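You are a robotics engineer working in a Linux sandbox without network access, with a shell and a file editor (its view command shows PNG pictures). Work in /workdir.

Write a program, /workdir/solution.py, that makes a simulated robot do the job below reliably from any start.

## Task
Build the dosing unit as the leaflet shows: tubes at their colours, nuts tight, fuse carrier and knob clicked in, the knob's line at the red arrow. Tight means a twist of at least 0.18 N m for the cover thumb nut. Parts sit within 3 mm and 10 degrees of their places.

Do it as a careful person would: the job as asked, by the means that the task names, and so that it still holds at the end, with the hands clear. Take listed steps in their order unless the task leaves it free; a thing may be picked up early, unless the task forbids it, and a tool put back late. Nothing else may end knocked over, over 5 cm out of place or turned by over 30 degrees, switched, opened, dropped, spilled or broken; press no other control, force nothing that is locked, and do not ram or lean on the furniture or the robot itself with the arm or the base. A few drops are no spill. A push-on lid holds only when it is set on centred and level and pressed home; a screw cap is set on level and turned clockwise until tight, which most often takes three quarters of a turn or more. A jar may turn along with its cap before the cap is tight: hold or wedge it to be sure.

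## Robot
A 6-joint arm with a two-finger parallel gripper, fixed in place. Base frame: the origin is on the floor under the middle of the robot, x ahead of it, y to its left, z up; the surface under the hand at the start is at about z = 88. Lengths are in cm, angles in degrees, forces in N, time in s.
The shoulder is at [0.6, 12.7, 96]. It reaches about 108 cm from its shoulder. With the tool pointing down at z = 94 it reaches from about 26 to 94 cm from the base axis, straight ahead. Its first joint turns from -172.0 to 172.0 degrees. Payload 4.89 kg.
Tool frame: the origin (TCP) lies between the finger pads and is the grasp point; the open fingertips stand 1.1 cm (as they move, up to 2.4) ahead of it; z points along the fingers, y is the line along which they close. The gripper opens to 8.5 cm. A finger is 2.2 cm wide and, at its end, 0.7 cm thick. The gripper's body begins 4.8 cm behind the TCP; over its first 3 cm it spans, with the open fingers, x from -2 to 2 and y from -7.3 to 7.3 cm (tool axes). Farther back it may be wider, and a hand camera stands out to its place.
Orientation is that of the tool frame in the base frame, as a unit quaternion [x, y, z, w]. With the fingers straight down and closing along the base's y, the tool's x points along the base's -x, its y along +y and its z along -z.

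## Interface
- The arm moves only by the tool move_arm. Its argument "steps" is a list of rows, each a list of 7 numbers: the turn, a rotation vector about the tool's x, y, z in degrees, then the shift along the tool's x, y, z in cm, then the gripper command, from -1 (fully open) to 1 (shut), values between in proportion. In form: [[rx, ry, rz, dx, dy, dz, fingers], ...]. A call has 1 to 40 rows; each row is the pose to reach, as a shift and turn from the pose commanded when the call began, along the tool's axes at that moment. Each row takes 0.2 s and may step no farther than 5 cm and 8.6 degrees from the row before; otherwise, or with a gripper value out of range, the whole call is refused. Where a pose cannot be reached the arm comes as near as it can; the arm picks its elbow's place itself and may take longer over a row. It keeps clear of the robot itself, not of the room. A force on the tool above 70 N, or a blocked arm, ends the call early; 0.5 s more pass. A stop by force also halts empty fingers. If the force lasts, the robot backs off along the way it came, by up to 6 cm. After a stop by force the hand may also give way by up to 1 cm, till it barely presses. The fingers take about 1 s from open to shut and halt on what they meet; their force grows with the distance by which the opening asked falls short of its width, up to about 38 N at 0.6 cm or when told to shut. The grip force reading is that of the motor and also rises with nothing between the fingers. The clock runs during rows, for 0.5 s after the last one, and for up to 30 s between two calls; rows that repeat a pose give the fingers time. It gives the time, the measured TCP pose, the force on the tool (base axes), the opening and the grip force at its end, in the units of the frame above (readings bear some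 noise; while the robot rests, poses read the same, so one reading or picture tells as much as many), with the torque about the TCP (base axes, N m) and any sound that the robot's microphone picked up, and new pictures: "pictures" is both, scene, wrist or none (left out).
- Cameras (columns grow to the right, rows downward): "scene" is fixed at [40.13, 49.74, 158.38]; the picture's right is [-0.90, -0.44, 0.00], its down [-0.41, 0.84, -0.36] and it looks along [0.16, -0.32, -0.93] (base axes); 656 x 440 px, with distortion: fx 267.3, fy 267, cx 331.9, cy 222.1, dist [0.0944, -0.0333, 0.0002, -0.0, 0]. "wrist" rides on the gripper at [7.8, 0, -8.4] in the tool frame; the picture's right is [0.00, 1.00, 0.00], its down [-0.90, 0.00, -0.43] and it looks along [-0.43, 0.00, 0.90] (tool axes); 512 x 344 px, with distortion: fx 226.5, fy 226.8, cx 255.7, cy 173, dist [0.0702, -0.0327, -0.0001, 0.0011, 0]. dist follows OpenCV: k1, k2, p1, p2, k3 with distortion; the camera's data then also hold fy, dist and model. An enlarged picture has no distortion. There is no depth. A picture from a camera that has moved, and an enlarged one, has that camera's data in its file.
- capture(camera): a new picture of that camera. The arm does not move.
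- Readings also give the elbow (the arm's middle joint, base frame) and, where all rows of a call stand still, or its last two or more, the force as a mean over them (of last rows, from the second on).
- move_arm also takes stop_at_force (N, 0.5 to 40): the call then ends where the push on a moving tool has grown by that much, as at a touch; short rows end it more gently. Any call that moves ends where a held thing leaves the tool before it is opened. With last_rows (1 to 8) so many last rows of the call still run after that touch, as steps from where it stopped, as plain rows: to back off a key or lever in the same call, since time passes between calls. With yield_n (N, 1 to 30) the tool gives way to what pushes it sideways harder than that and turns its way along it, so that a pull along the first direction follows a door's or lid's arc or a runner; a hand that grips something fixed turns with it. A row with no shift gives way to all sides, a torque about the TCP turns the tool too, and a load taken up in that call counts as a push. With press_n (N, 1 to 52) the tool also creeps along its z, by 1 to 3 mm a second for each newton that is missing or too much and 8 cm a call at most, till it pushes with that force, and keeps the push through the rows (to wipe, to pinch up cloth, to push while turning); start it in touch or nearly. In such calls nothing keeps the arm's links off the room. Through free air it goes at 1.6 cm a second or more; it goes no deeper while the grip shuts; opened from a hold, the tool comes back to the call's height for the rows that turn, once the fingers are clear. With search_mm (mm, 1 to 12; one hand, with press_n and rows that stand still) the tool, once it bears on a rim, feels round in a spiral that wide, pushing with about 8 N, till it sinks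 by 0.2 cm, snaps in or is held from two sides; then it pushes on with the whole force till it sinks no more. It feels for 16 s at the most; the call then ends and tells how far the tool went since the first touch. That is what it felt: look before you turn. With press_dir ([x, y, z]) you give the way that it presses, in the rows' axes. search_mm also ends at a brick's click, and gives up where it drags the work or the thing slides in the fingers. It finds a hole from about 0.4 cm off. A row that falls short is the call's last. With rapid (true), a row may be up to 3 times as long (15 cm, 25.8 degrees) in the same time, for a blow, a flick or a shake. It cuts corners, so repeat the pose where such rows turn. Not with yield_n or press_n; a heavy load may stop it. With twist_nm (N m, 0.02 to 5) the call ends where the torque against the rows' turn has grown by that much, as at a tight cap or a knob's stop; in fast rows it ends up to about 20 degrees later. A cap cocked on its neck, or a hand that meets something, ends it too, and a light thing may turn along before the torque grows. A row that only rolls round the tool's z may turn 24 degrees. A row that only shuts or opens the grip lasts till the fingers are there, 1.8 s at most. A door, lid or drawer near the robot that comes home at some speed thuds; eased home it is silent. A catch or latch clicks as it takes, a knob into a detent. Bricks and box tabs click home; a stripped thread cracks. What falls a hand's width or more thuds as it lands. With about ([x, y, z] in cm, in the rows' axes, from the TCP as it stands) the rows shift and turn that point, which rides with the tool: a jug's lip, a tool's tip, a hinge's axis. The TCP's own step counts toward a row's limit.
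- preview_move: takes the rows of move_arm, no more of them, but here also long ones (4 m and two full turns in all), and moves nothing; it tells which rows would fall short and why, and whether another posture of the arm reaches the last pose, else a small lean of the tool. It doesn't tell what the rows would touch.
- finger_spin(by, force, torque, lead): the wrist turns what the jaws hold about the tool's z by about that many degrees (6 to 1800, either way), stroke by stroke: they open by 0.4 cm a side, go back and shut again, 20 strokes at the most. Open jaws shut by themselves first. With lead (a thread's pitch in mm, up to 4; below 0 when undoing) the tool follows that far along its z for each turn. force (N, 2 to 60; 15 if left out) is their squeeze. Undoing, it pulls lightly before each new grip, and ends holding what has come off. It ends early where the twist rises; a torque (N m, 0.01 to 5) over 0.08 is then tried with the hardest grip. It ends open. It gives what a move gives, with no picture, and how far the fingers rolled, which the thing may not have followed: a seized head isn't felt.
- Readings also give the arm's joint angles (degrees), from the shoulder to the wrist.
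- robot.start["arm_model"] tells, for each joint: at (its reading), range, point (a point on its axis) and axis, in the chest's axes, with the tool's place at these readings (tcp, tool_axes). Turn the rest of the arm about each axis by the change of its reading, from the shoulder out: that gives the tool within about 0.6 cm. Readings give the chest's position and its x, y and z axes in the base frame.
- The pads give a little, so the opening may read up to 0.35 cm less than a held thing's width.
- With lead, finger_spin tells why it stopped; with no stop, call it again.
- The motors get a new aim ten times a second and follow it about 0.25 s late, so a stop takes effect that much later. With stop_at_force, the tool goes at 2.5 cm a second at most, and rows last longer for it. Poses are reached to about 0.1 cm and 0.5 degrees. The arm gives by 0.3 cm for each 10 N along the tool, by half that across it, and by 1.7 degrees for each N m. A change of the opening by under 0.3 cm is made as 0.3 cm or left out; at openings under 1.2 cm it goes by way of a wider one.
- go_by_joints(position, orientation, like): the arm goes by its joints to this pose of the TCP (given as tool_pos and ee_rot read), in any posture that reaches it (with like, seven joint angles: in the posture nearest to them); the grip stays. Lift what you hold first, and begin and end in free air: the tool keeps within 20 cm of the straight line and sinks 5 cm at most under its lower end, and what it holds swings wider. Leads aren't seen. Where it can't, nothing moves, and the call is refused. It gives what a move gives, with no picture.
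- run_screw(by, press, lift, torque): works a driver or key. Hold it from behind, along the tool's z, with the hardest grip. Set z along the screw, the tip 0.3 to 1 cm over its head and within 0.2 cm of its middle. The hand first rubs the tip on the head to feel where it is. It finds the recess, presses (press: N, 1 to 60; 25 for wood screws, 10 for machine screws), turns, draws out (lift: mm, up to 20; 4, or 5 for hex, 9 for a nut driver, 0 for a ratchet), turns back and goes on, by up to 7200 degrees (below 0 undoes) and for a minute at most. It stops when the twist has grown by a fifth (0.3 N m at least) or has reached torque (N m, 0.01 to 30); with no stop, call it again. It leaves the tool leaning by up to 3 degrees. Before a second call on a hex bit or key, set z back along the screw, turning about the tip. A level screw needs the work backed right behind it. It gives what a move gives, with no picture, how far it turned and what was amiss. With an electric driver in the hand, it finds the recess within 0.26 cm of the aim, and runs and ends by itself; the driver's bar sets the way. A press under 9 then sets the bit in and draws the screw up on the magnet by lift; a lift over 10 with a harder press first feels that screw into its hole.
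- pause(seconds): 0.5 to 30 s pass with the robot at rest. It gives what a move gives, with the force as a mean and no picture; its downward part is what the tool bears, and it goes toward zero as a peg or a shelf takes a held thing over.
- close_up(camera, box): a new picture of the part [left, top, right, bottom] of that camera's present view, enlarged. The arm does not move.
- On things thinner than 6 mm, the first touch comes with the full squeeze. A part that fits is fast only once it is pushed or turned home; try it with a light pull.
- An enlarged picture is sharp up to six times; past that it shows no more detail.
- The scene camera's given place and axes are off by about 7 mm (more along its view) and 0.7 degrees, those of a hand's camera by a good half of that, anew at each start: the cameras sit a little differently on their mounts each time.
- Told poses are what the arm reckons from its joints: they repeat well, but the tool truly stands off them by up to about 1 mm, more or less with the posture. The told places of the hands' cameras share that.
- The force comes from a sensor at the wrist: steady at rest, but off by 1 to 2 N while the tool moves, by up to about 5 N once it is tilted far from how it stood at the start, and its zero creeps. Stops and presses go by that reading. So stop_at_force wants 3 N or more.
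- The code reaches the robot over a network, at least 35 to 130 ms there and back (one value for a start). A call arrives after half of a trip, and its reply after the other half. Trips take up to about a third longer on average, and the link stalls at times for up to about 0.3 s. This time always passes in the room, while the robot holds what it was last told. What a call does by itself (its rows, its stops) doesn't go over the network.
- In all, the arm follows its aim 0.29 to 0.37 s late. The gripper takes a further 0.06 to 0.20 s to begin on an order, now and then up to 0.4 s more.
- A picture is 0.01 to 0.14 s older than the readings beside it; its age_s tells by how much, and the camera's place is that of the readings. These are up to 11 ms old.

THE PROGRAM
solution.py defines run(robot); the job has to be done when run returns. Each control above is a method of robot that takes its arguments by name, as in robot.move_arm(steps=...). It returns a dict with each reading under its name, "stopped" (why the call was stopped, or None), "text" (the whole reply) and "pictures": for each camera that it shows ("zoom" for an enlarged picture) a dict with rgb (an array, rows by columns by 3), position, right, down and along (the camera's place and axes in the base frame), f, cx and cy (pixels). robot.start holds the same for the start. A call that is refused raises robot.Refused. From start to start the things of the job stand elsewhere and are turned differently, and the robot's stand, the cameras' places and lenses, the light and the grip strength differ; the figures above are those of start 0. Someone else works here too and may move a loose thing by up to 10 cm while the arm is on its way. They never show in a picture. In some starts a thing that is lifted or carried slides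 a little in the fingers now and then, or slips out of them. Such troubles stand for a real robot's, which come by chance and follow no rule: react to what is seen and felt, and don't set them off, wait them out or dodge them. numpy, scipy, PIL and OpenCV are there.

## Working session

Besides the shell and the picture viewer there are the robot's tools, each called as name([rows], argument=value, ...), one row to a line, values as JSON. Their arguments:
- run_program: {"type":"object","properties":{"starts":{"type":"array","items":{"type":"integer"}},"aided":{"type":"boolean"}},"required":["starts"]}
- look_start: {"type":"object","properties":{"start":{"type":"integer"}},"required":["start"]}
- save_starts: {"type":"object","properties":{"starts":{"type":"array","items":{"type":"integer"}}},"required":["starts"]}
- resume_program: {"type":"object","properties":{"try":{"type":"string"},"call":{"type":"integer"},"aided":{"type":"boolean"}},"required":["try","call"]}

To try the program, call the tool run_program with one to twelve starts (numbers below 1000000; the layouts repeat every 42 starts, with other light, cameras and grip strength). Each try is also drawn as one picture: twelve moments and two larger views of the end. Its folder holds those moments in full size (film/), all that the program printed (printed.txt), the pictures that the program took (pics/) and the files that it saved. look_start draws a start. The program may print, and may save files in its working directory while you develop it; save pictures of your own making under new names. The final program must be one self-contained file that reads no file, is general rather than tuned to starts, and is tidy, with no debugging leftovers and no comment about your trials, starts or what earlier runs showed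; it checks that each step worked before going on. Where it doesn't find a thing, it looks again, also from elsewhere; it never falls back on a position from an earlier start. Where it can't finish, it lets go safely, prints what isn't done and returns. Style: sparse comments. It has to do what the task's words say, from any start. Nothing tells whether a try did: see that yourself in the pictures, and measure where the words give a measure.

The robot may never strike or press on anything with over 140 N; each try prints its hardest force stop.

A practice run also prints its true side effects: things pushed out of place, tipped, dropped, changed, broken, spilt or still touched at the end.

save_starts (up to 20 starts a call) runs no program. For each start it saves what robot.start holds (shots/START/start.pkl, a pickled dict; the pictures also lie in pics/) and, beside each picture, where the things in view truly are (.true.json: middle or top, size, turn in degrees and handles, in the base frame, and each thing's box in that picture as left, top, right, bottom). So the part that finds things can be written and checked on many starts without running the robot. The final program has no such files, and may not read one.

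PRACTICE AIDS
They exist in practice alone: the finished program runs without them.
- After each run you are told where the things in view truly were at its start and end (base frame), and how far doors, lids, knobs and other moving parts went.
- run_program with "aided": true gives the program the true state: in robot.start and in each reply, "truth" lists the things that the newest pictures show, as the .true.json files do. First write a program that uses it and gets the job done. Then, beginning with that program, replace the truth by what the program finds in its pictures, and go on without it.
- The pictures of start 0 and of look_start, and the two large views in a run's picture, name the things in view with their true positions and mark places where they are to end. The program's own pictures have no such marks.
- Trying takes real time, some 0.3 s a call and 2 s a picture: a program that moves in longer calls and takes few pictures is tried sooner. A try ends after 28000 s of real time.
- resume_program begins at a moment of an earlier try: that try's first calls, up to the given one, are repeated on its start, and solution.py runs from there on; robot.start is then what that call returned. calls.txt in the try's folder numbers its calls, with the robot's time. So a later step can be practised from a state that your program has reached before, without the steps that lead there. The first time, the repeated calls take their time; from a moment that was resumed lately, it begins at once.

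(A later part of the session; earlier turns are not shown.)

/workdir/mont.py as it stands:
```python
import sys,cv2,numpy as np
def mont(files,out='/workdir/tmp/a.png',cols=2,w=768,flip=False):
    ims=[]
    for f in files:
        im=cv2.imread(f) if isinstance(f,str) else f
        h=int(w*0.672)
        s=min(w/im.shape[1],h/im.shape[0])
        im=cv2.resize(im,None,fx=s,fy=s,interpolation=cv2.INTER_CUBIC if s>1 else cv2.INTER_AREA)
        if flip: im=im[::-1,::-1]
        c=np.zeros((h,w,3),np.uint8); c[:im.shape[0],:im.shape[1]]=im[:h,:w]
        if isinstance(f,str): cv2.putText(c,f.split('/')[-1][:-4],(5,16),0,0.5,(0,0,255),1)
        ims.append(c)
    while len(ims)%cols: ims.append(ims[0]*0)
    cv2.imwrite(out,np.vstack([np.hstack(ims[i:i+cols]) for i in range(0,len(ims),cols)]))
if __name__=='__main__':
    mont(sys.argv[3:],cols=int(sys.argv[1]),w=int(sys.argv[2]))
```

View /workdir/tmp/a.png

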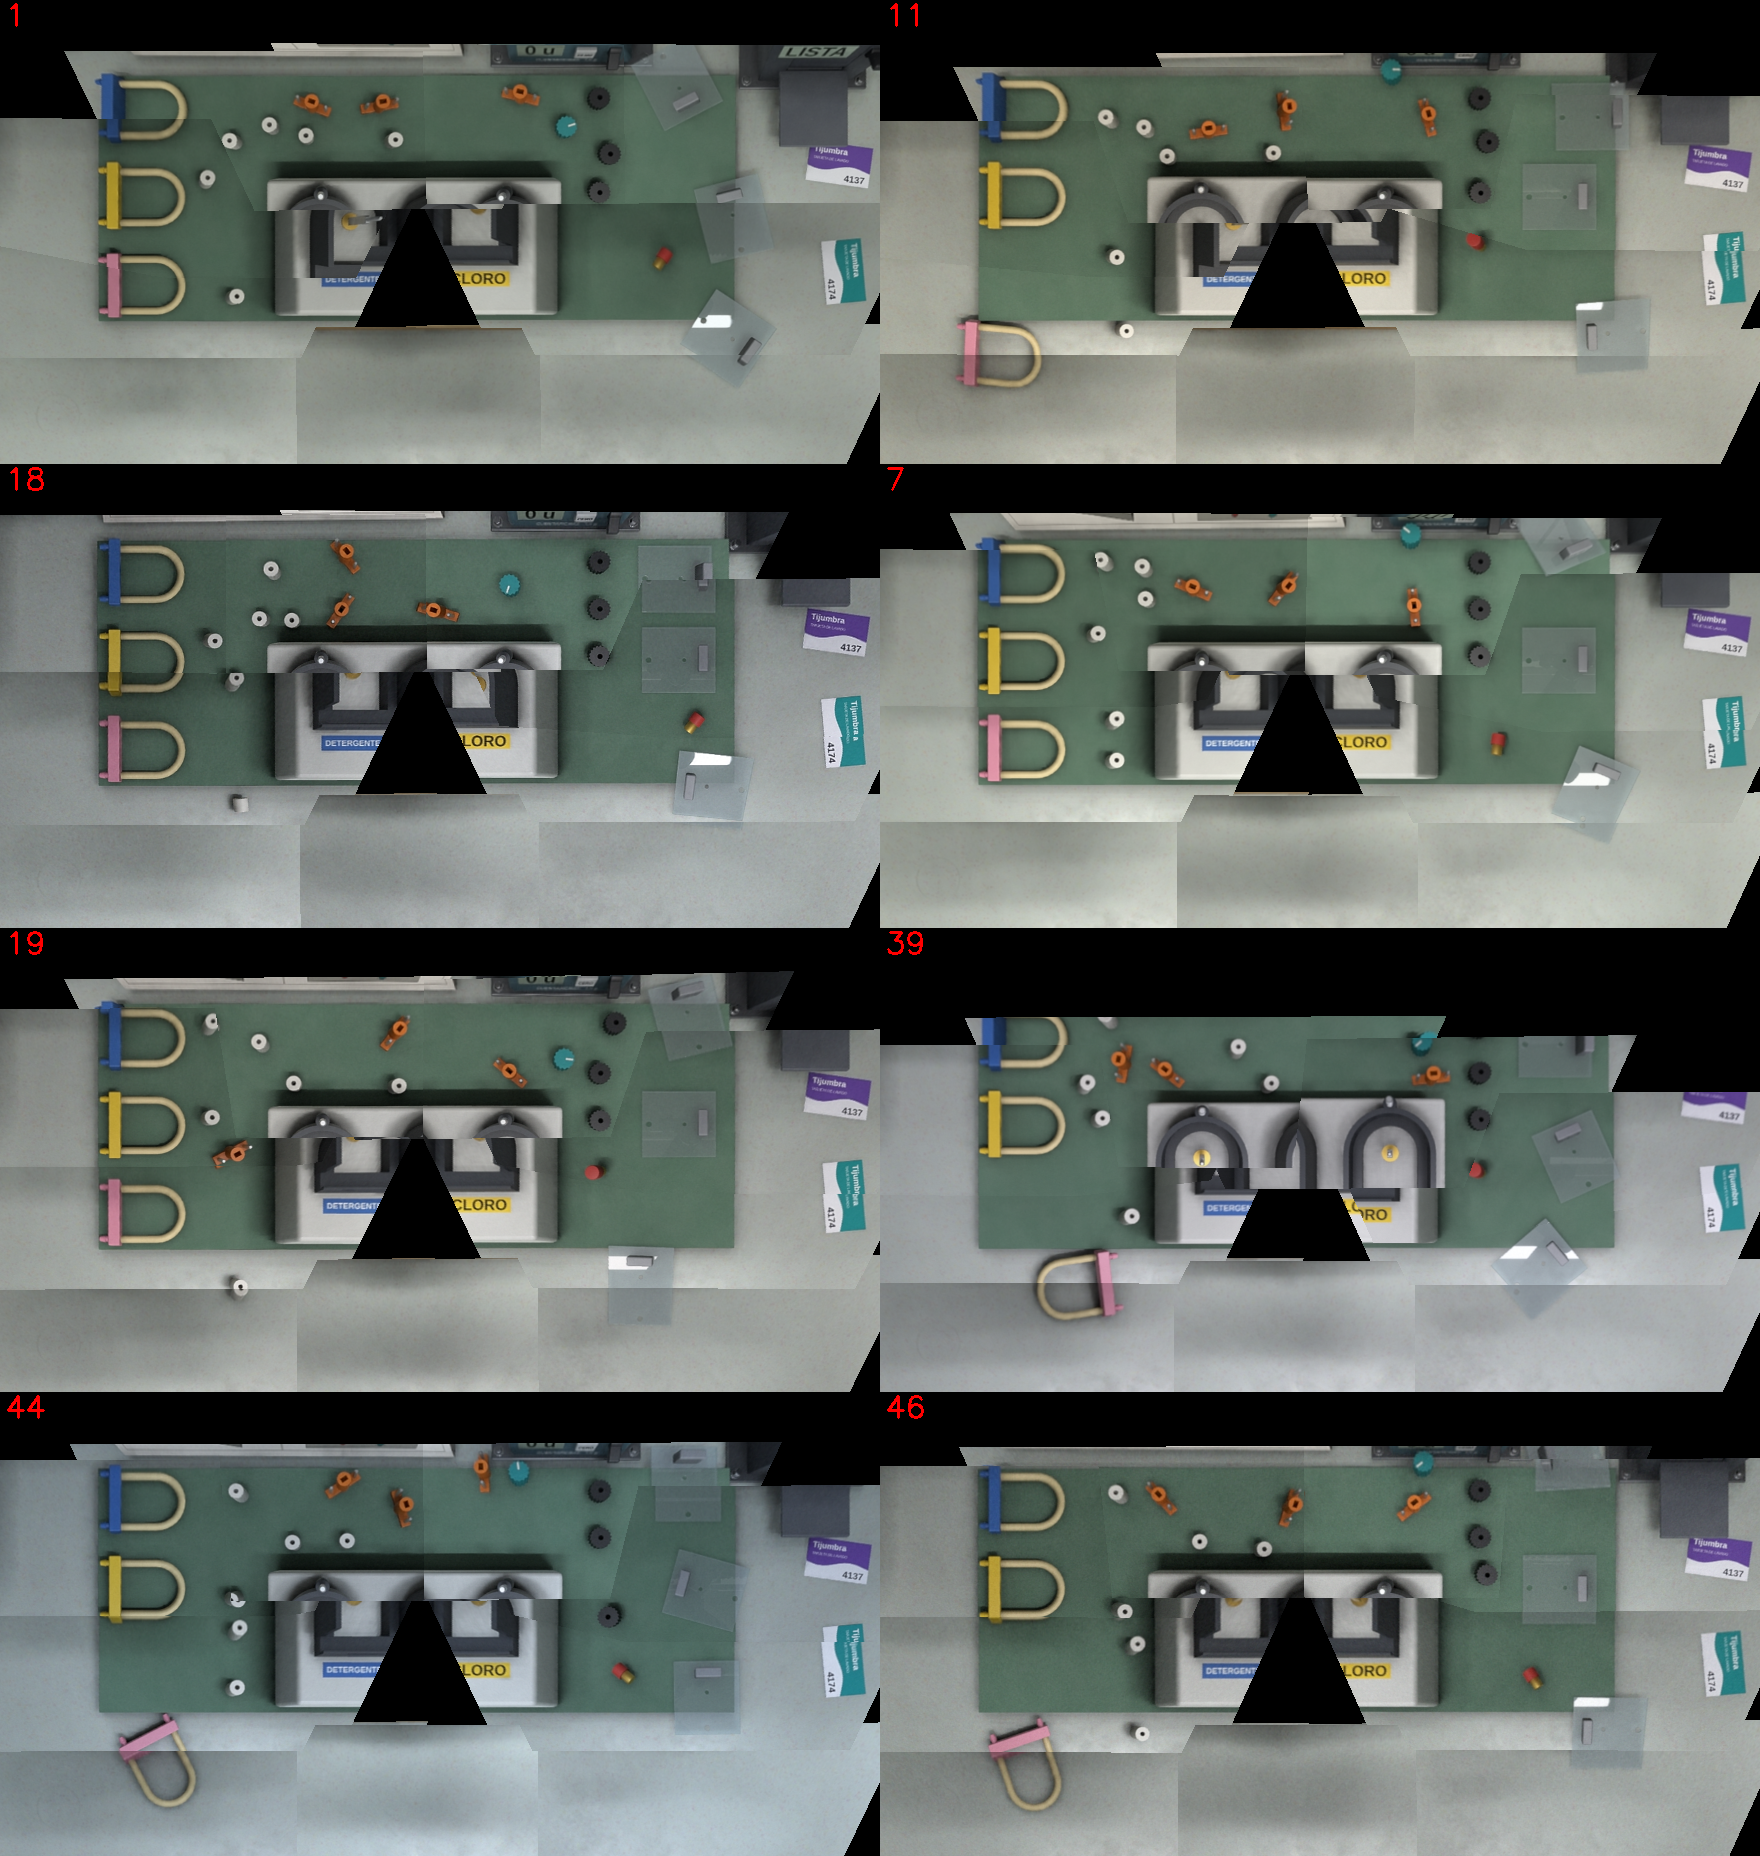

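```bash
cd /workdir && ls -la . src tmp | head -120 && wc -l src/*.py && cat build.py load.py dev.py pr.sh
```

```text
.:
total 88
drwxr-xr-x  8 agent agent  4096 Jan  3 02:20 .
drwxr-xr-x 22 root  root   4096 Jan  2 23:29 ..
-rw-r--r--  1 agent agent   175 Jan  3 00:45 build.py
-rw-r--r--  1 agent agent  1888 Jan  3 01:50 dev.py
-rw-r--r--  1 agent agent  2178 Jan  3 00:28 exlib.py
-rw-r--r--  1 agent agent  1015 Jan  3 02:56 load.py
-rw-r--r--  1 agent agent   792 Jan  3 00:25 mont.py
drwxr-xr-x  2 agent agent  4096 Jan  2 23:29 pics
-rwxr-xr-x  1 agent agent   368 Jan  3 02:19 pr.sh
drwxr-xr-x 21 agent agent  4096 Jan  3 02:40 runs
drwxr-xr-x 47 agent agent  4096 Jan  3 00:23 shots
-rw-r--r--  1 agent agent   326 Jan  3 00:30 showlog.py
-rw-r--r--  1 agent agent 26247 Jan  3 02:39 solution.py
drwxr-xr-x  2 agent agent  4096 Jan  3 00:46 src
drwxr-xr-x  3 agent agent  4096 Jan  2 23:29 start0
drwxr-xr-x  2 agent agent  4096 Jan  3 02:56 tmp

src:
total 36
drwxr-xr-x 2 agent agent 4096 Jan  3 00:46 .
drwxr-xr-x 8 agent agent 4096 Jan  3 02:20 ..
-rw-r--r-- 1 agent agent 7471 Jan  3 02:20 a_geom.py
-rw-r--r-- 1 agent agent 2559 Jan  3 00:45 b_models.py
-rw-r--r-- 1 agent agent 9002 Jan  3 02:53 c_vision.py
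-rw-r--r-- 1 agent agent 3787 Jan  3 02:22 d_arm.py

tmp:
total 14972
drwxr-xr-x 2 agent agent    4096 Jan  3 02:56 .
drwxr-xr-x 8 agent agent    4096 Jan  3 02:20 ..
-rw-r--r-- 1 agent agent 3489430 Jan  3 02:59 a.png
-rw-r--r-- 1 agent agent 1771988 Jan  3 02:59 b.png
-rw-r--r-- 1 agent agent    2293 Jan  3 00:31 ba.py
-rw-r--r-- 1 agent agent     440 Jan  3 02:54 cal_011_start1.pkl
-rw-r--r-- 1 agent agent     440 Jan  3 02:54 cal_011_start11.pkl
-rw-r--r-- 1 agent agent     440 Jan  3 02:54 cal_011_start18.pkl
-rw-r--r-- 1 agent agent     440 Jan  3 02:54 cal_011_start7.pkl
-rw-r--r-- 1 agent agent     440 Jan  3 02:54 cal_012_start19.pkl
-rw-r--r-- 1 agent agent     440 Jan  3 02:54 cal_012_start39.pkl
-rw-r--r-- 1 agent agent     440 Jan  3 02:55 cal_012_start44.pkl
-rw-r--r-- 1 agent agent     440 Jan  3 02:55 cal_012_start46.pkl
-rw-r--r-- 1 agent agent     440 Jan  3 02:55 cal_012_start52.pkl
-rw-r--r-- 1 agent agent     440 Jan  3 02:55 cal_012_start54.pkl
-rw-r--r-- 1 agent agent     440 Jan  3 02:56 cal_012_start65.pkl
-rw-r--r-- 1 agent agent     440 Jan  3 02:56 cal_012_start76.pkl
-rw-r--r-- 1 agent agent     991 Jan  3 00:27 cam.py
-rw-r--r-- 1 agent agent    4552 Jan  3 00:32 core0.py
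-rw-r--r-- 1 agent agent    1297 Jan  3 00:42 fing.py
-rw-r--r-- 1 agent agent    3556 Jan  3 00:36 fitparts.py
-rw-r--r-- 1 agent agent    1663 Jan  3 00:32 fitunit.py
-rw-r--r-- 1 agent agent    2376 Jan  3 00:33 fitunit2.py
-rw-r--r-- 1 agent agent     746 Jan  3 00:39 grip.py
-rw-r--r-- 1 agent agent    1632 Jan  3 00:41 he.py
-rw-r--r-- 1 agent agent     608 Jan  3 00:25 lay.py
-rw-r--r-- 1 agent agent    1267 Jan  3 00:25 lay2.py
-rw-r--r-- 1 agent agent 5033470 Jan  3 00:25 o0.png
-rw-r--r-- 1 agent agent 4880652 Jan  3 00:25 o1.png
-rw-r--r-- 1 agent agent     893 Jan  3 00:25 ortho.py
-rw-r--r-- 1 agent agent     575 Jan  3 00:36 polar.py
-rw-r--r-- 1 agent agent    1703 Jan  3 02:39 survey1.py
-rw-r--r-- 1 agent agent    1024 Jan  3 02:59 t.py
-rw-r--r-- 1 agent agent    3415 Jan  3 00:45 test1.py
-rw-r--r-- 1 agent agent    2372 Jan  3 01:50 test2.py
-rw-r--r-- 1 agent agent    1998 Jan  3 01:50 tlib.py
-rw-r--r-- 1 agent agent    1686 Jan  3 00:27 tri.py
-rw-r--r-- 1 agent agent     918 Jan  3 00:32 unit.pkl
-rw-r--r-- 1 agent agent    3174 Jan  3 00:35 unit2.pkl
-rw-r--r-- 1 agent agent    2922 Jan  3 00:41 unit3.pkl
  228 src/a_geom.py
   46 src/b_models.py
  167 src/c_vision.py
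   76 src/d_arm.py
  517 total
import sys,glob
parts=sorted(glob.glob('/workdir/src/*.py'))
open('/workdir/solution.py','w').write('\n\n'.join(open(p).read().rstrip('\n')+'\n' for p in parts+sys.argv[1:]))
import glob,sys
sys.path.insert(0,'/workdir'); sys.path.insert(0,'/workdir/tmp')
for _p in sorted(glob.glob('/workdir/src/*.py'))+['/workdir/dev.py']:
    exec(compile(open(_p).read(),_p,'exec'))
from mont import mont
def undist(p):
    K=np.array([[p['f'],0,p['cx']],[0,p['fy'],p['cy']],[0,0,1]]); K2=K.copy(); K2[1,1]=p['f']
    return {**p,'rgb':cv2.undistort(p['rgb'],K,np.array(p['dist']),None,K2)}
def true_unit(s):
    from lay2 import frame
    R,o,t,a=frame(s%42)
    return shift(*o,94)@turn('z',a)@shift(-3.55,2.04)
def toolT(e):
    T=shift(*e['p']); T[:3,:3]=Rotation.from_quat(e['q']).as_matrix(); return T
def survey(run):
    L=pickle.load(open(run+'/log.pkl','rb')); info=[e for e in L if 'unit' in e][0]; U,M=info['unit'],info['mount']
    import os; f=run.replace('runs/','tmp/cal_')+'.pkl'
    if os.path.exists(f): U,M=pickle.load(open(f,'rb'))
    es=[e for e in L if e.get('cam')=='wrist' and 'dist' not in e['pic']]
    return U,M,[View(e['pic'],M,[(hand(e['w']),toolT(e))]) for e in es],es
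# ---- dev helpers (not part of the final program)
import pickle, time
np.set_printoptions(suppress=True, linewidth=170, precision=3)
LOG = []
def overlay(view, items, z=2, tag=''):
    im = cv2.resize(view.rgb[:, :, ::-1], None, fx=z, fy=z, interpolation=cv2.INTER_CUBIC)
    for solids, pose in items:
        e = view.outline(solids, pose); e = e[view.sees(apply(pose, e[:, :3]))]
        if not len(e): continue
        tol = 0.6 + 0.02 * view.scale(pose[:3, 3])
        uv, n = view.normals(e, pose); d, s = view.offsets(uv, n, 2 * tol)
        for p, h in zip(uv, (s > 0) & (abs(d) < tol)):
            cv2.circle(im, tuple((((p + .5) * z - .5) * 16).round().astype(int)), 18, (0, 255, 0) if h else (0, 0, 255), -1, cv2.LINE_AA, 4)
    cv2.putText(im, tag, (4, 24), 0, .8, (255, 0, 255), 2)
    return im
class Spy:
    def __init__(s, robot):
        s.r = robot; s.start = robot.start; s.Refused = robot.Refused; s.n = 0; s.last = robot.start
    def __getattr__(s, name):
        def call(**kw):
            t0 = time.time(); r = getattr(s.r, name)(**kw); s.n += 1
            if 'tool_pos' in r: s.last = r
            skip = ('chest', 'elbow', 'joints allow', 'ee_rot', 'mean force')
            print(f'  #{s.n} ({time.time()-t0:.1f}s)', name, {k: (len(v) if k == 'steps' else v) for k, v in kw.items() if k != 'box'}, ' | '.join(l for l in r['text'].split('\n') if not l.startswith(skip)) if name != 'close_up' else '')
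            for cam, p in (r.get('pictures') or {}).items():
                LOG.append(dict(n=s.n, cam=kw.get('camera', cam), pic=p, p=s.last['tool_pos'], q=s.last['ee_rot'], w=s.last['gripper_width'], truth=r.get('truth')))
            return r
        return call
def snap(arm, view, items, tag):
    cv2.imwrite(f'o{arm.robot.n:04d}_{tag}.jpg', overlay(view, items, tag=f'{arm.robot.n} {tag}'))
def dump():
    pickle.dump(LOG, open('log.pkl', 'wb'))
#!/bin/bash
sed -e 's/| joint angles: \[[^]]*, \([-0-9.]*\)\]/j6 \1/' -e "s/'//g" -e 's/move_arm //' -e 's/| tool_pos: //' -e 's/| ft_force: /F/' -e 's/| wrist_torque: /M/' -e 's/| gripper_width: /w/' -e 's/| grasp_force: /g/' -e 's/time_s: /t/' -e 's/; the commanded pose now.*got//' -e 's/the force on the tool changed by as much as was asked/force/' $1/printed.txt
```

```bash
cd /workdir && cat src/a_geom.py src/b_models.py
```

```text
"""Builds the dosing unit. Lengths are in cm, poses are 4x4 matrices."""
import itertools

import cv2
import numpy as np
from scipy import ndimage
from scipy.spatial.transform import Rotation

# ---------------------------------------------------------------- geometry


def shift(x=0.0, y=0.0, z=0.0):
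    T = np.eye(4)
    T[:3, 3] = x, y, z
    return T


def turn(axis, degrees):
    T = np.eye(4)
    i, j = {'x': (1, 2), 'y': (2, 0), 'z': (0, 1)}[axis]
    T[i, i] = T[j, j] = np.cos(np.radians(degrees))
    T[j, i] = np.sin(np.radians(degrees))
    T[i, j] = -T[j, i]
    return T


def from_vector(v):
    T = shift(*v[:3])
    T[:3, :3] = Rotation.from_rotvec(v[3:], degrees=True).as_matrix()
    return T


def to_vector(T):
    return np.r_[T[:3, 3], Rotation.from_matrix(T[:3, :3]).as_rotvec(degrees=True)]


def inv(T):
    return np.linalg.inv(T)


def apply(T, points):
    return np.asarray(points, float) @ T[:3, :3].T + T[:3, 3]


def norm(v):
    return np.linalg.norm(v, axis=-1)


def unit(v):
    return v / (norm(v)[..., None] + 1e-12)


def wrap(degrees, period=360):
    return (degrees + period / 2) % period - period / 2


def heading(v):
    return np.degrees(np.arctan2(v[1], v[0]))


def tilt(T):
    return np.degrees(np.arccos(np.clip(T[2, 2], -1, 1)))


def grid(*axes):
    return np.stack(np.meshgrid(*axes, indexing='ij'), -1).reshape(-1, len(axes))


def span(reach, step):
    return np.arange(-round(reach / step), round(reach / step) + 1) * step


# ---------------------------------------------------------------- solids and their edges


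def segment(a, b, step):
    """Edge samples are rows of a point and its tangent."""
    a, b = np.array(a, float), np.array(b, float)
    n = max(1, round(norm(b - a) / step))
    t = (np.arange(n)[:, None] + 0.5) / n
    return np.c_[a + t * (b - a), np.tile(unit(b - a), (n, 1))]


def arc(x, y, z, r, step, half_angle=np.pi):
    n = max(10, round(2 * half_angle * r / step))
    a = ((np.arange(n) + 0.5) / n * 2 - 1) * half_angle
    return np.c_[x + r * np.cos(a), y + r * np.sin(a), z + 0 * a, -np.sin(a), np.cos(a), 0 * a]


def loop(corners, z, step):
    corners = np.c_[corners, np.full(len(corners), z)]
    return np.vstack([segment(a, b, step) for a, b in zip(corners, np.roll(corners, -1, 0))])


def bend(y, z, r, front, step):
    legs = [segment((front, y + s * r, z), (0, y + s * r, z), step) for s in (-1, 1)]
    return np.vstack(legs + [arc(0, y, z, r, step, np.pi / 2)])


def flanks(path, r, eye):
    """The two outlines of a round bar along a path."""
    side = r * unit(np.cross(path[:, 3:], eye - path[:, :3]))
    return np.vstack([np.c_[path[:, :3] + s * side, s * path[:, 3:]] for s in (-1, 1)])


class Box:
    clear = False

    def __init__(self, x, y, z, fillet=0.0, drawn=True, clear=False):
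        self.lo, self.hi = np.sort(np.array([x, y, z], float)).T
        self.fillet, self.drawn, self.clear = fillet, drawn, clear

    def holds(self, points):
        return np.ones(points.shape[:-1], bool)

    def contains(self, points):
        return ((points > self.lo) & (points < self.hi)).all(-1) & self.holds(points)

    def hides(self, points, eye):
        ray = eye - points + 1e-9
        a, b = (self.lo + 0.01 - points) / ray, (self.hi - 0.01 - points) / ray
        near, far = np.maximum(np.minimum(a, b).max(1), 0), np.minimum(np.maximum(a, b).min(1), 1)
        hit = (far - near) * norm(ray) > 1.8 * self.fillet
        t = np.linspace(near[hit], far[hit], 16)[..., None]
        hit[hit] = self.holds(points[hit] + t * ray[hit]).any(0)
        return hit

    def edges(self, eye, step):
        ends, out = np.array([self.lo + self.fillet, self.hi - self.fillet]), []
        for k, i, j in itertools.product(range(3), (0, 1), (0, 1)):
            a, b = (ends[np.roll([e, i, j], k), range(3)] for e in (0, 1))
            outward = np.roll([0, 2 * i - 1, 2 * j - 1], k)
            normal = unit(outward)
            if np.sum(outward * (eye - a) > 0) == 1:
                normal = unit(np.cross(b - a, eye - a))
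                normal *= np.sign(normal @ outward)
            out.append(segment(a + self.fillet * normal, b + self.fillet * normal, step))
        return np.vstack(out)


class Cylinder(Box):
    def __init__(self, r, z, at=(0, 0), bore=0.0, bevel=0.0, drawn=True):
        super().__init__((at[0] - r, at[0] + r), (at[1] - r, at[1] + r), z, drawn=drawn)
        self.at, self.r, self.bore, self.bevel = np.array(at, float), r, bore, bevel

    def holds(self, points):
        d = norm(points[..., :2] - self.at)
        return (d < self.r - 0.02) & (d > self.bore + 0.02)

    def edges(self, eye, step):
        low, high = self.lo[2], self.hi[2] - self.bevel
        out = [arc(*self.at, z, self.r, step) for z in (low, high)]
        out.append(flanks(segment((*self.at, low), (*self.at, high), step), self.r, eye))
        if self.bore:
            out += [arc(*self.at, z, self.bore, step / 2) for z in (low, high)]
        return np.vstack(out)


class Wall(Box):
    """A U-shaped wall, open towards -x."""

    def __init__(self, y, radii, front, z):
        super().__init__((front, radii[1]), (y - radii[1], y + radii[1]), z)
        self.y, self.radii = y, radii

    def holds(self, points):
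        d = np.hypot(np.maximum(points[..., 0], 0), points[..., 1] - self.y)
        return (d > self.radii[0] + 0.01) & (d < self.radii[1] - 0.01)

    def edges(self, eye, step):
        return np.vstack([bend(self.y, z, r, self.lo[0], step) for r in self.radii for z in (self.lo[2], self.hi[2])])


class Mark:
    """A flat outline."""
    clear = drawn = True

    def __init__(self, corners, z):
        self.corners, self.z = np.array(corners, float), z

    def edges(self, eye, step):
        return loop(self.corners, self.z, step / 2)


def rectangle(x, y, dx, dy):
    return [(x - dx, y - dy), (x + dx, y - dy), (x + dx, y + dy), (x - dx, y + dy)]


def hidden(solids, points, eye):
    out = np.zeros(len(points), bool)
    for solid in solids:
        if not solid.clear:
            out |= solid.hides(points, eye)
    return out


class Knurl(Cylinder):
    def __init__(self, r, root, teeth, z, bore=0.0, duty=(0.125, 0.375)):
        super().__init__(r, z, bore=bore)
        a = ((np.arange(teeth)[:, None] + [-duty[1], -duty[0], duty[0], duty[1]]) * 2 * np.pi / teeth).ravel()
        self.corners = np.tile([root, r, r, root], teeth)[:, None] * np.c_[np.cos(a), np.sin(a)]

    def edges(self, eye, step):
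        low, high = self.lo[2], self.hi[2]
        near = high if eye[2] > (low + high) / 2 else low
        out = [loop(self.corners, near, step), flanks(segment((0, 0, low), (0, 0, high), step), self.r, eye)]
        return np.vstack(out + [arc(0, 0, near, self.bore, step / 3)] * bool(self.bore))


class Hose(Wall):
    def __init__(self, radius, r, front, z):
        super().__init__(0, (radius - r, radius + r), front, (z - r, z + r))
        self.radius, self.r, self.z = radius, r, z

    def holds(self, points):
        d = np.hypot(np.maximum(points[..., 0], 0), points[..., 1]) - self.radius
        return np.hypot(d, points[..., 2] - self.z) < self.r - 0.03

    def edges(self, eye, step):
        return flanks(bend(0, self.z, self.radius, self.lo[0], step), self.r, eye)


class Ring(Mark):
    def __init__(self, r, z, at=(0, 0)):
        self.r, self.z, self.at = r, z, at

    def edges(self, eye, step):
        return arc(*self.at, self.z, self.r, step / 2)
# ---------------------------------------------------------------- the unit, its parts and the hand
# The unit's frame lies on its top at the middle shaft, with x towards the studs.

PUMPS = {'blue': 11.8, 'pink': 0.0, 'yellow': -11.8}
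STUD, PIN = 4.56, 1.8
FUSE_AT, KNOB_AT = (-9.4, 5.9), (-9.4, -5.9)
MAT, TABLE = -4.8, -6.0


def pump(y):
    return [Mark(rectangle(-7.6, y, 0.8, 3.3), 0.024), Cylinder(0.89, (0, 0.06), (0, y)),
            Wall(y, (3.7, 4.2), -4.42, (0, 2.6)), Wall(y, (2.78, 3.7), -4.42, (0, 0.8)),
            Box((-6.24, -4.42), (y - 4.19, y + 4.19), (0, 0.8)), Box((-6.24, -5.98), (y - 4.19, y + 4.19), (0.8, 1.16)),
            Box((-0.4, 0.4), (y - 0.25, y + 0.25), (0.06, 1.96)), Cylinder(0.2, (2.1, 3.1), (0, y)),
            Cylinder(0.63, (0, 2.6), (STUD, y)), Cylinder(0.3, (2.6, 3.92), (STUD, y))]


UNIT = [solid for y in PUMPS.values() for solid in pump(y)] + [
    Cylinder(1.05, (0, 1.15), FUSE_AT, bore=0.687), Cylinder(0.3, (0.2, 1.37), KNOB_AT),
    Mark([(-7.93, -5.9), (-7.33, -6.19), (-7.33, -5.61)], 0.024),
    Box((-11.38, 5.78), (-17.6, 17.6), (MAT, 0), drawn=False)]

ROTOR = [Cylinder(0.83, (0, 2.0)), Mark(rectangle(0, 0, 0.434, 0.284), 2.0)] + [
    solid for s in (-1, 1) for solid in (Box((0.5 * s, 2.4 * s), (-0.6, 0.6), (0, 0.35), 0.06),
                                         Cylinder(0.25, (0.35, 1.78), (PIN * s, 0)))]
ROLLER = [Cylinder(0.9, (0.03, 1.67), bore=0.284)]
TUBE = [Hose(3.19, 0.44, -4.45, 0.44), Box((-5.84, -4.45), (-3.99, 3.99), (0, 1.65), 0.07)]
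COVER = [Mark(rectangle(0.705, 0, 4.685, 4.19), 0.3), Ring(0.257, 0.3), Ring(0.364, 0.3, (STUD, 0)),
         Box((-2.8, -1.8), (-1.5, 1.5), (0.2, 1.7), 0.13)]
NUT = [Knurl(1.323, 1.205, 18, (0, 1.4), 0.33, (0.143, 0.37))]
KNOB = [Knurl(1.248, 1.136, 14, (0, 1.71), 0, (0.143, 0.37)), Mark(rectangle(0.624, 0, 0.431, 0.097), 1.71)]
FUSE = [Cylinder(0.645, (0, 1.2)), Cylinder(0.845, (1.2, 2.5), bevel=0.06)]


def fingertip(width):
    """How far the fingertips stand ahead of the TCP at this opening."""
    return np.sqrt(5.749 ** 2 - (width / 2 - 0.56) ** 2) - 3.33


def hand(width):
    h, t = width / 2, fingertip(width)
    sides = [(Box((-1.14, 1.14), (s * (h - 0.03), s * (h + 0.8)), (t - 3.8, t + 0.02)),
              Box((-0.75, 0.75), (s * h, s * (h + 1.7)), (t - 5, t - 0.35)),
              Box((-1.5, 1.5), (s * (h + 0.1), s * (h + 2.3)), (t - 7, t - 3.8)),
              Box((-2, 2), (s * h * 0.6, s * 7.3), (-9, t - 5.6))) for s in (-1, 1)]
    return [*sides[0], *sides[1], Box((-3.8, 3.8), (-3.8, 3.8), (-14, -7.2))]
```

```bash
cd /workdir && cat src/c_vision.py src/d_arm.py
```

```text
# ---------------------------------------------------------------- fitting models to pictures


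def sample(image, uv, mode=cv2.INTER_LINEAR):
    return cv2.remap(image, np.float32(uv), None, mode)


class View:
    """An undistorted picture with its camera and the (solids, pose) pairs that block its sight."""

    def __init__(self, picture, mount=np.eye(4), blockers=()):
        axes = Rotation.from_matrix(np.array([picture[k] for k in ('right', 'down', 'along')]).T)
        self.told = from_vector(np.r_[picture['position'], axes.as_rotvec(degrees=True)])
        self.camera, self.blockers = self.told @ mount, list(blockers)
        self.rgb, self.f, self.centre = picture['rgb'], picture['f'], np.array([picture['cx'], picture['cy']])
        self.size = np.array(self.rgb.shape[1::-1])
        self.smooth = cv2.GaussianBlur(np.float32(self.rgb), (0, 0), 1.0)
        self.gx, self.gy = cv2.Sobel(self.smooth, -1, 1, 0) / 8, cv2.Sobel(self.smooth, -1, 0, 1) / 8
        self.light = cv2.GaussianBlur(self.smooth.mean(2), (0, 0), 3) + 40

    @property
    def eye(self):
        return self.camera[:3, 3]

    def project(self, points):
        p = apply(inv(self.camera), points)
        return p[..., :2] / np.maximum(p[..., 2:], 1e-3) * self.f + self.centre

    def scale(self, point):
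        """Pixels per cm at this point."""
        return self.f / norm(point - self.eye)

    def on_plane(self, uv, z):
        ray = np.c_[(np.atleast_2d(uv) - self.centre) / self.f, np.ones(len(np.atleast_2d(uv)))] @ self.camera[:3, :3].T
        return self.eye + ray * ((z - self.eye[2]) / np.minimum(ray[:, 2], -1e-3))[:, None]

    def sees(self, points):
        uv = self.project(points)
        seen = ((uv > 4) & (uv < self.size - 5)).all(1)
        for solids, pose in self.blockers:
            seen[seen] = ~hidden(solids, apply(inv(pose), points[seen]), apply(inv(pose), self.eye))
        return seen

    def outline(self, solids, pose, spacing=5):
        """The model's edges that face the camera, in its own frame."""
        eye = apply(inv(pose), self.eye)
        edges = np.vstack([s.edges(eye, spacing / self.scale(pose[:3, 3])) for s in solids if s.drawn])
        return edges[~hidden(solids, edges[:, :3], eye)]

    def normals(self, edges, pose):
        uv = self.project(apply(pose, edges[:, :3]))
        along = unit(self.project(apply(pose, edges[:, :3] + 0.01 * edges[:, 3:])) - uv)
        return uv, np.c_[-along[:, 1], along[:, 0]]

    def offsets(self, uv, normal, reach):
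        """Distance in pixels to the likeliest edge along each normal, and that edge's strength."""
        steps, along = span(reach + 1, 0.5), np.c_[normal[:, 1], -normal[:, 0]]
        line = uv[:, None] + steps[:, None] * normal[:, None]
        gx, gy = (sum(sample(g, line + k * along[:, None], cv2.INTER_CUBIC) for k in (-1.5, 0, 1.5)) / 3
                  for g in (self.gx, self.gy))
        across, askew = (norm(gx * d[:, None, :1] + gy * d[:, None, 1:]) for d in (normal, along))
        strength = ((across - 1.5 * askew) / (sample(self.light, line) + 1e-3))[:, 1:-1]
        before, middle, after = across[:, :-2], across[:, 1:-1], across[:, 2:]
        strength[(middle <= before) | (middle < after) | (strength < 0.012)] = 0
        best = np.arange(len(uv)), np.argmax(np.sqrt(strength) * np.exp(-0.85 * (steps[1:-1] / reach) ** 2), 1)
        a, b, c = before[best], middle[best], after[best]
        return steps[best[1] + 1] + np.clip(0.25 * (a - c) / (a - 2 * b + c - 1e-9), -0.5, 0.5), strength[best]

    def measure(self, solids, pose, reach):
        """Edge offsets, their weights, and their derivatives by the model's and the camera's pose."""
        edges = self.outline(solids, pose)
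        edges = edges[self.sees(apply(pose, edges[:, :3]))]
        if not len(edges):
            return np.zeros(0), np.zeros(0), np.zeros((0, 12))
        uv, normal = self.normals(edges, pose)
        offset, strength = self.offsets(uv, normal, reach)
        relative = inv(self.camera) @ pose
        p = apply(relative, edges[:, :3])
        by_point = self.f / p[:, 2:] * np.c_[normal, -(normal * p[:, :2]).sum(1) / p[:, 2]]
        by_model = by_point @ relative[:3, :3]
        slope = np.c_[by_model, np.radians(np.cross(edges[:, :3], by_model)), -by_point, -np.radians(np.cross(p, by_point))]
        return offset, strength, slope

    def support(self, solids, pose):
        """The share of the model's edges in sight that the picture bears out."""
        tolerance = 0.6 + 0.02 * self.scale(pose[:3, 3])
        offset, strength, _ = self.measure(solids, pose, 2 * tolerance)
        return np.sum((strength > 0) & (np.abs(offset) < tolerance)) / (len(offset) + 2)


def weights(offset, strength, reach):
    return np.minimum(strength / 0.06, 1) / (1 + (4 * offset / reach) ** 2) ** 2


def fit(solids, pose, views, spread, reach=0.3, frame=None):
    """Refines a pose that is good to `reach`; `spread` is how far it may shift and turn in `frame`."""
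    frame = pose if frame is None else frame
    inside, moved, prior = inv(frame) @ pose, np.zeros(6), np.diag(np.array(spread, float) ** -2)
    carry = np.array([to_vector(inv(inside) @ from_vector(1e-4 * e) @ inside) / 1e-4 for e in np.eye(6)]).T
    for share in (1, 0.8, 0.6, 0.4, 0.25, 0.15, 0, 0):
        H, g = prior.copy(), -prior @ moved
        for view in views:
            pixels = max(2.5, share * reach * view.scale(pose[:3, 3]))
            offset, strength, slope = view.measure(solids, pose, pixels)
            J = slope[:, :6] @ carry
            weighted = J.T * weights(offset, strength, pixels) * (2.5 / pixels) ** 2
            H, g = H + weighted @ J, g + weighted @ offset
        moved += np.linalg.solve(H, g)
        pose = frame @ from_vector(moved) @ inside
    return pose


def fit_mount(pose, views):
    """The unit's pose and the wrist camera's error of mounting, from views at several tilts."""
    H, g = np.diag(np.array([2, 2, 2, 0.001, 0.001, 2, 1, 1, 1, 1, 1, 1]) ** -2.0), np.zeros(12)
    jitter = np.diag(np.array([0.03, 0.03, 0.03, 0.1, 0.1, 0.1]) ** -2.0)
    for view in views:
        for _, seen in scan(UNIT, [pose @ shift(z=z) for z in span(0.8, 0.4)], view, 1.5)[:1]:
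            seen = fit(UNIT, seen, [view], [0.5, 0.5, 0.5, 1, 1, 1], 0.4)
            offset, strength, slope = view.measure(UNIT, seen, 2.5)
            own = slope.T * weights(offset, strength, 2.5) * 10 @ slope
            own -= own[:, 6:] @ np.linalg.solve(own[6:, 6:] + jitter, own[6:])
            H, g = H + own, g + own[:, :6] @ to_vector(inv(pose) @ seen)
    step = np.linalg.solve(H, g)
    return pose @ from_vector(step[:6]), from_vector(step[6:])


def edge_field(view, blur):
    """Edge directions as doubled-angle vectors, about 1 long on any clear edge."""
    gx, gy = (cv2.GaussianBlur(g, (0, 0), blur) for g in (view.gx, view.gy))
    xx, yy, xy = (gx * gx).sum(2), (gy * gy).sum(2), (gx * gy).sum(2)
    size = np.sqrt(xx + yy) + 1e-6
    return np.dstack([xx - yy, 2 * xy]) / (size * (size + 0.05 * view.light / np.hypot(1.3, blur)))[..., None]


def scan(solids, poses, view, reach, step=0.15):
    """The best match among these poses, each tried at level shifts of up to `reach`."""
    field = edge_field(view, 0.5 * step * view.scale(poses[0][:3, 3]))
    shifts, found = grid(span(reach, step), span(reach, step), [0]), []
    for pose in poses:
        edges = view.outline(solids, pose, max(3, 0.35 * view.scale(pose[:3, 3])))
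        edges = edges[view.sees(apply(pose, edges[:, :3]))]
        if len(edges) > 8:
            nx, ny = view.normals(edges, pose)[1].T
            values = sample(field, view.project(apply(pose, edges[:, :3]) + shifts[:, None]))
            score = (values * np.c_[nx * nx - ny * ny, 2 * nx * ny]).sum((1, 2)) / (len(edges) + 5)
            found.append((score.max(), shift(*shifts[score.argmax()]) @ pose))
    return sorted(found, key=lambda f: -f[0])


def spot_unit(view, height):
    """Where the dark pump housings on their light case match the picture best."""
    cell = 0.5
    xs, ys = np.arange(-10.5, 5.1, cell), span(17, cell)
    plan = grid(xs, ys, [0.5])
    dark = sum(s.contains(plan) for s in UNIT if isinstance(s, Box)) > 0
    template = cv2.GaussianBlur(np.float32(~dark).reshape(len(xs), -1), (0, 0), 1.2)
    axis = span(110, cell)
    floor, grey, found = grid(axis, axis, [1]), view.smooth.mean(2), []
    for yaw in range(-90, 91, 5):
        frame = shift(z=height) @ turn('z', yaw)
        image = sample(grey, view.project(apply(frame, floor)).reshape(len(axis), -1, 2))
        score = cv2.matchTemplate(cv2.GaussianBlur(image, (0, 0), 0.8), template, cv2.TM_CCOEFF_NORMED)
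        score[cv2.matchTemplate(np.float32(image == 0), np.ones_like(template), cv2.TM_CCORR) > 0.2 * template.size] = 0
        i, j = np.unravel_index(score.argmax(), score.shape)
        found.append((score[i, j], frame @ shift(axis[i] - xs[0], axis[j] - ys[0])))
    return max(found, key=lambda f: f[0])
# ---------------------------------------------------------------- the arm

SHOULDER = np.array([6.0, 0.0, 96.0])
OPEN = 8.5


def down(position, yaw, lean=0.0):
    """The tool pointing down, leaning towards `yaw`, which is where its camera looks."""
    return shift(*position) @ turn('z', yaw) @ turn('y', 180 - lean)


def posture(poses):
    """For tool poses: the arm's spare reach, its last joint's angle, and the middles of its wrist joints."""
    x, z = poses[..., :3, 0], poses[..., :3, 2]
    wrist = poses[..., :3, 3] - 24.2 * z
    out = wrist - SHOULDER
    swing = np.arctan2(out[..., 1], out[..., 0]) - np.arcsin(13.33 / np.maximum(norm(out[..., :2]), 14))
    side = np.stack([-np.sin(swing), np.cos(swing), 0 * swing], -1)
    link = unit(np.cross(z, side))
    joints = np.stack([wrist, wrist - 10 * link, wrist - 10 * link - 13.33 * side], -2)
    roll = np.degrees(np.arctan2((np.cross(x, link) * z).sum(-1), -(link * x).sum(-1)))
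    return 81.7 - norm(joints[..., 2, :] - SHOULDER), roll, joints


class Arm:
    def __init__(self, robot):
        self.robot, self.mount, self.asked = robot, np.eye(4), OPEN
        self.read(robot.start)
        self.lens = View(robot.capture(camera='wrist')['pictures']['wrist'])
        self.camera = inv(self.pose) @ self.lens.told

    def read(self, reply):
        self.reply = reply
        self.pose = from_vector(np.r_[reply['tool_pos'], Rotation.from_quat(reply['ee_rot']).as_rotvec(degrees=True)])
        self.width, self.roll = reply['gripper_width'], reply['joint angles'][-1]
        return reply

    def send(self, steps, **options):
        """Runs steps of shift and turn; tells whether nothing stopped them."""
        fingers = float(np.clip(1 - 2 * self.asked / OPEN, -1, 1))
        rows = [[*np.roll(step, 3).tolist(), fingers] for step in steps]
        return not self.read(self.robot.move_arm(steps=rows, **options))['stopped']

    def move(self, *goals, width=None, step=4.5, degrees=8.0, rest=0, **options):
        """Moves in straight lines through the goals; tells whether nothing stopped it."""
        self.asked = self.asked if width is None else width
        goals = list(goals) or [self.pose]
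        while goals:
            path, last = [], self.pose
            while goals and len(path) < 36:
                v = to_vector(inv(last) @ goals[0])
                n = int(max(norm(v[:3]) / step, norm(v[3:]) / degrees)) + 1
                path += [last @ from_vector(v * (k + 1) / n) for k in range(n)]
                if len(path) <= 36:
                    last = goals.pop(0)
            path = path[:36]
            if not self.send([to_vector(inv(self.pose) @ pose) for pose in path + path[-1:] * rest], **options):
                return False
            if norm(self.pose[:3, 3] - path[-1][:3, 3]) > 2.5:
                return False
        return True

    def look(self, point=None, radius=None, blockers=(), box=None):
        """A picture from the wrist, enlarged about a point if one is given."""
        size = self.lens.size
        if point is not None:
            self.lens.camera = self.pose @ self.camera @ self.mount
            half = size * np.clip(radius * self.lens.scale(point) / size[1], 1 / 12, 1 / 2)
            middle = np.clip(self.lens.project(point), half, size - half)
            box = np.r_[middle - half, middle + half]
        reply = self.robot.close_up(camera='wrist', box=[float(v) for v in ((0, 0, *size) if box is None else box)])
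        return View(reply['pictures']['zoom'], self.mount, [(hand(self.width), self.pose), *blockers])

    def overview(self):
        height, width = self.robot.start['pictures']['scene']['rgb'].shape[:2]
        return View(self.robot.close_up(camera='scene', box=[0, 0, width, height])['pictures']['zoom'])
```

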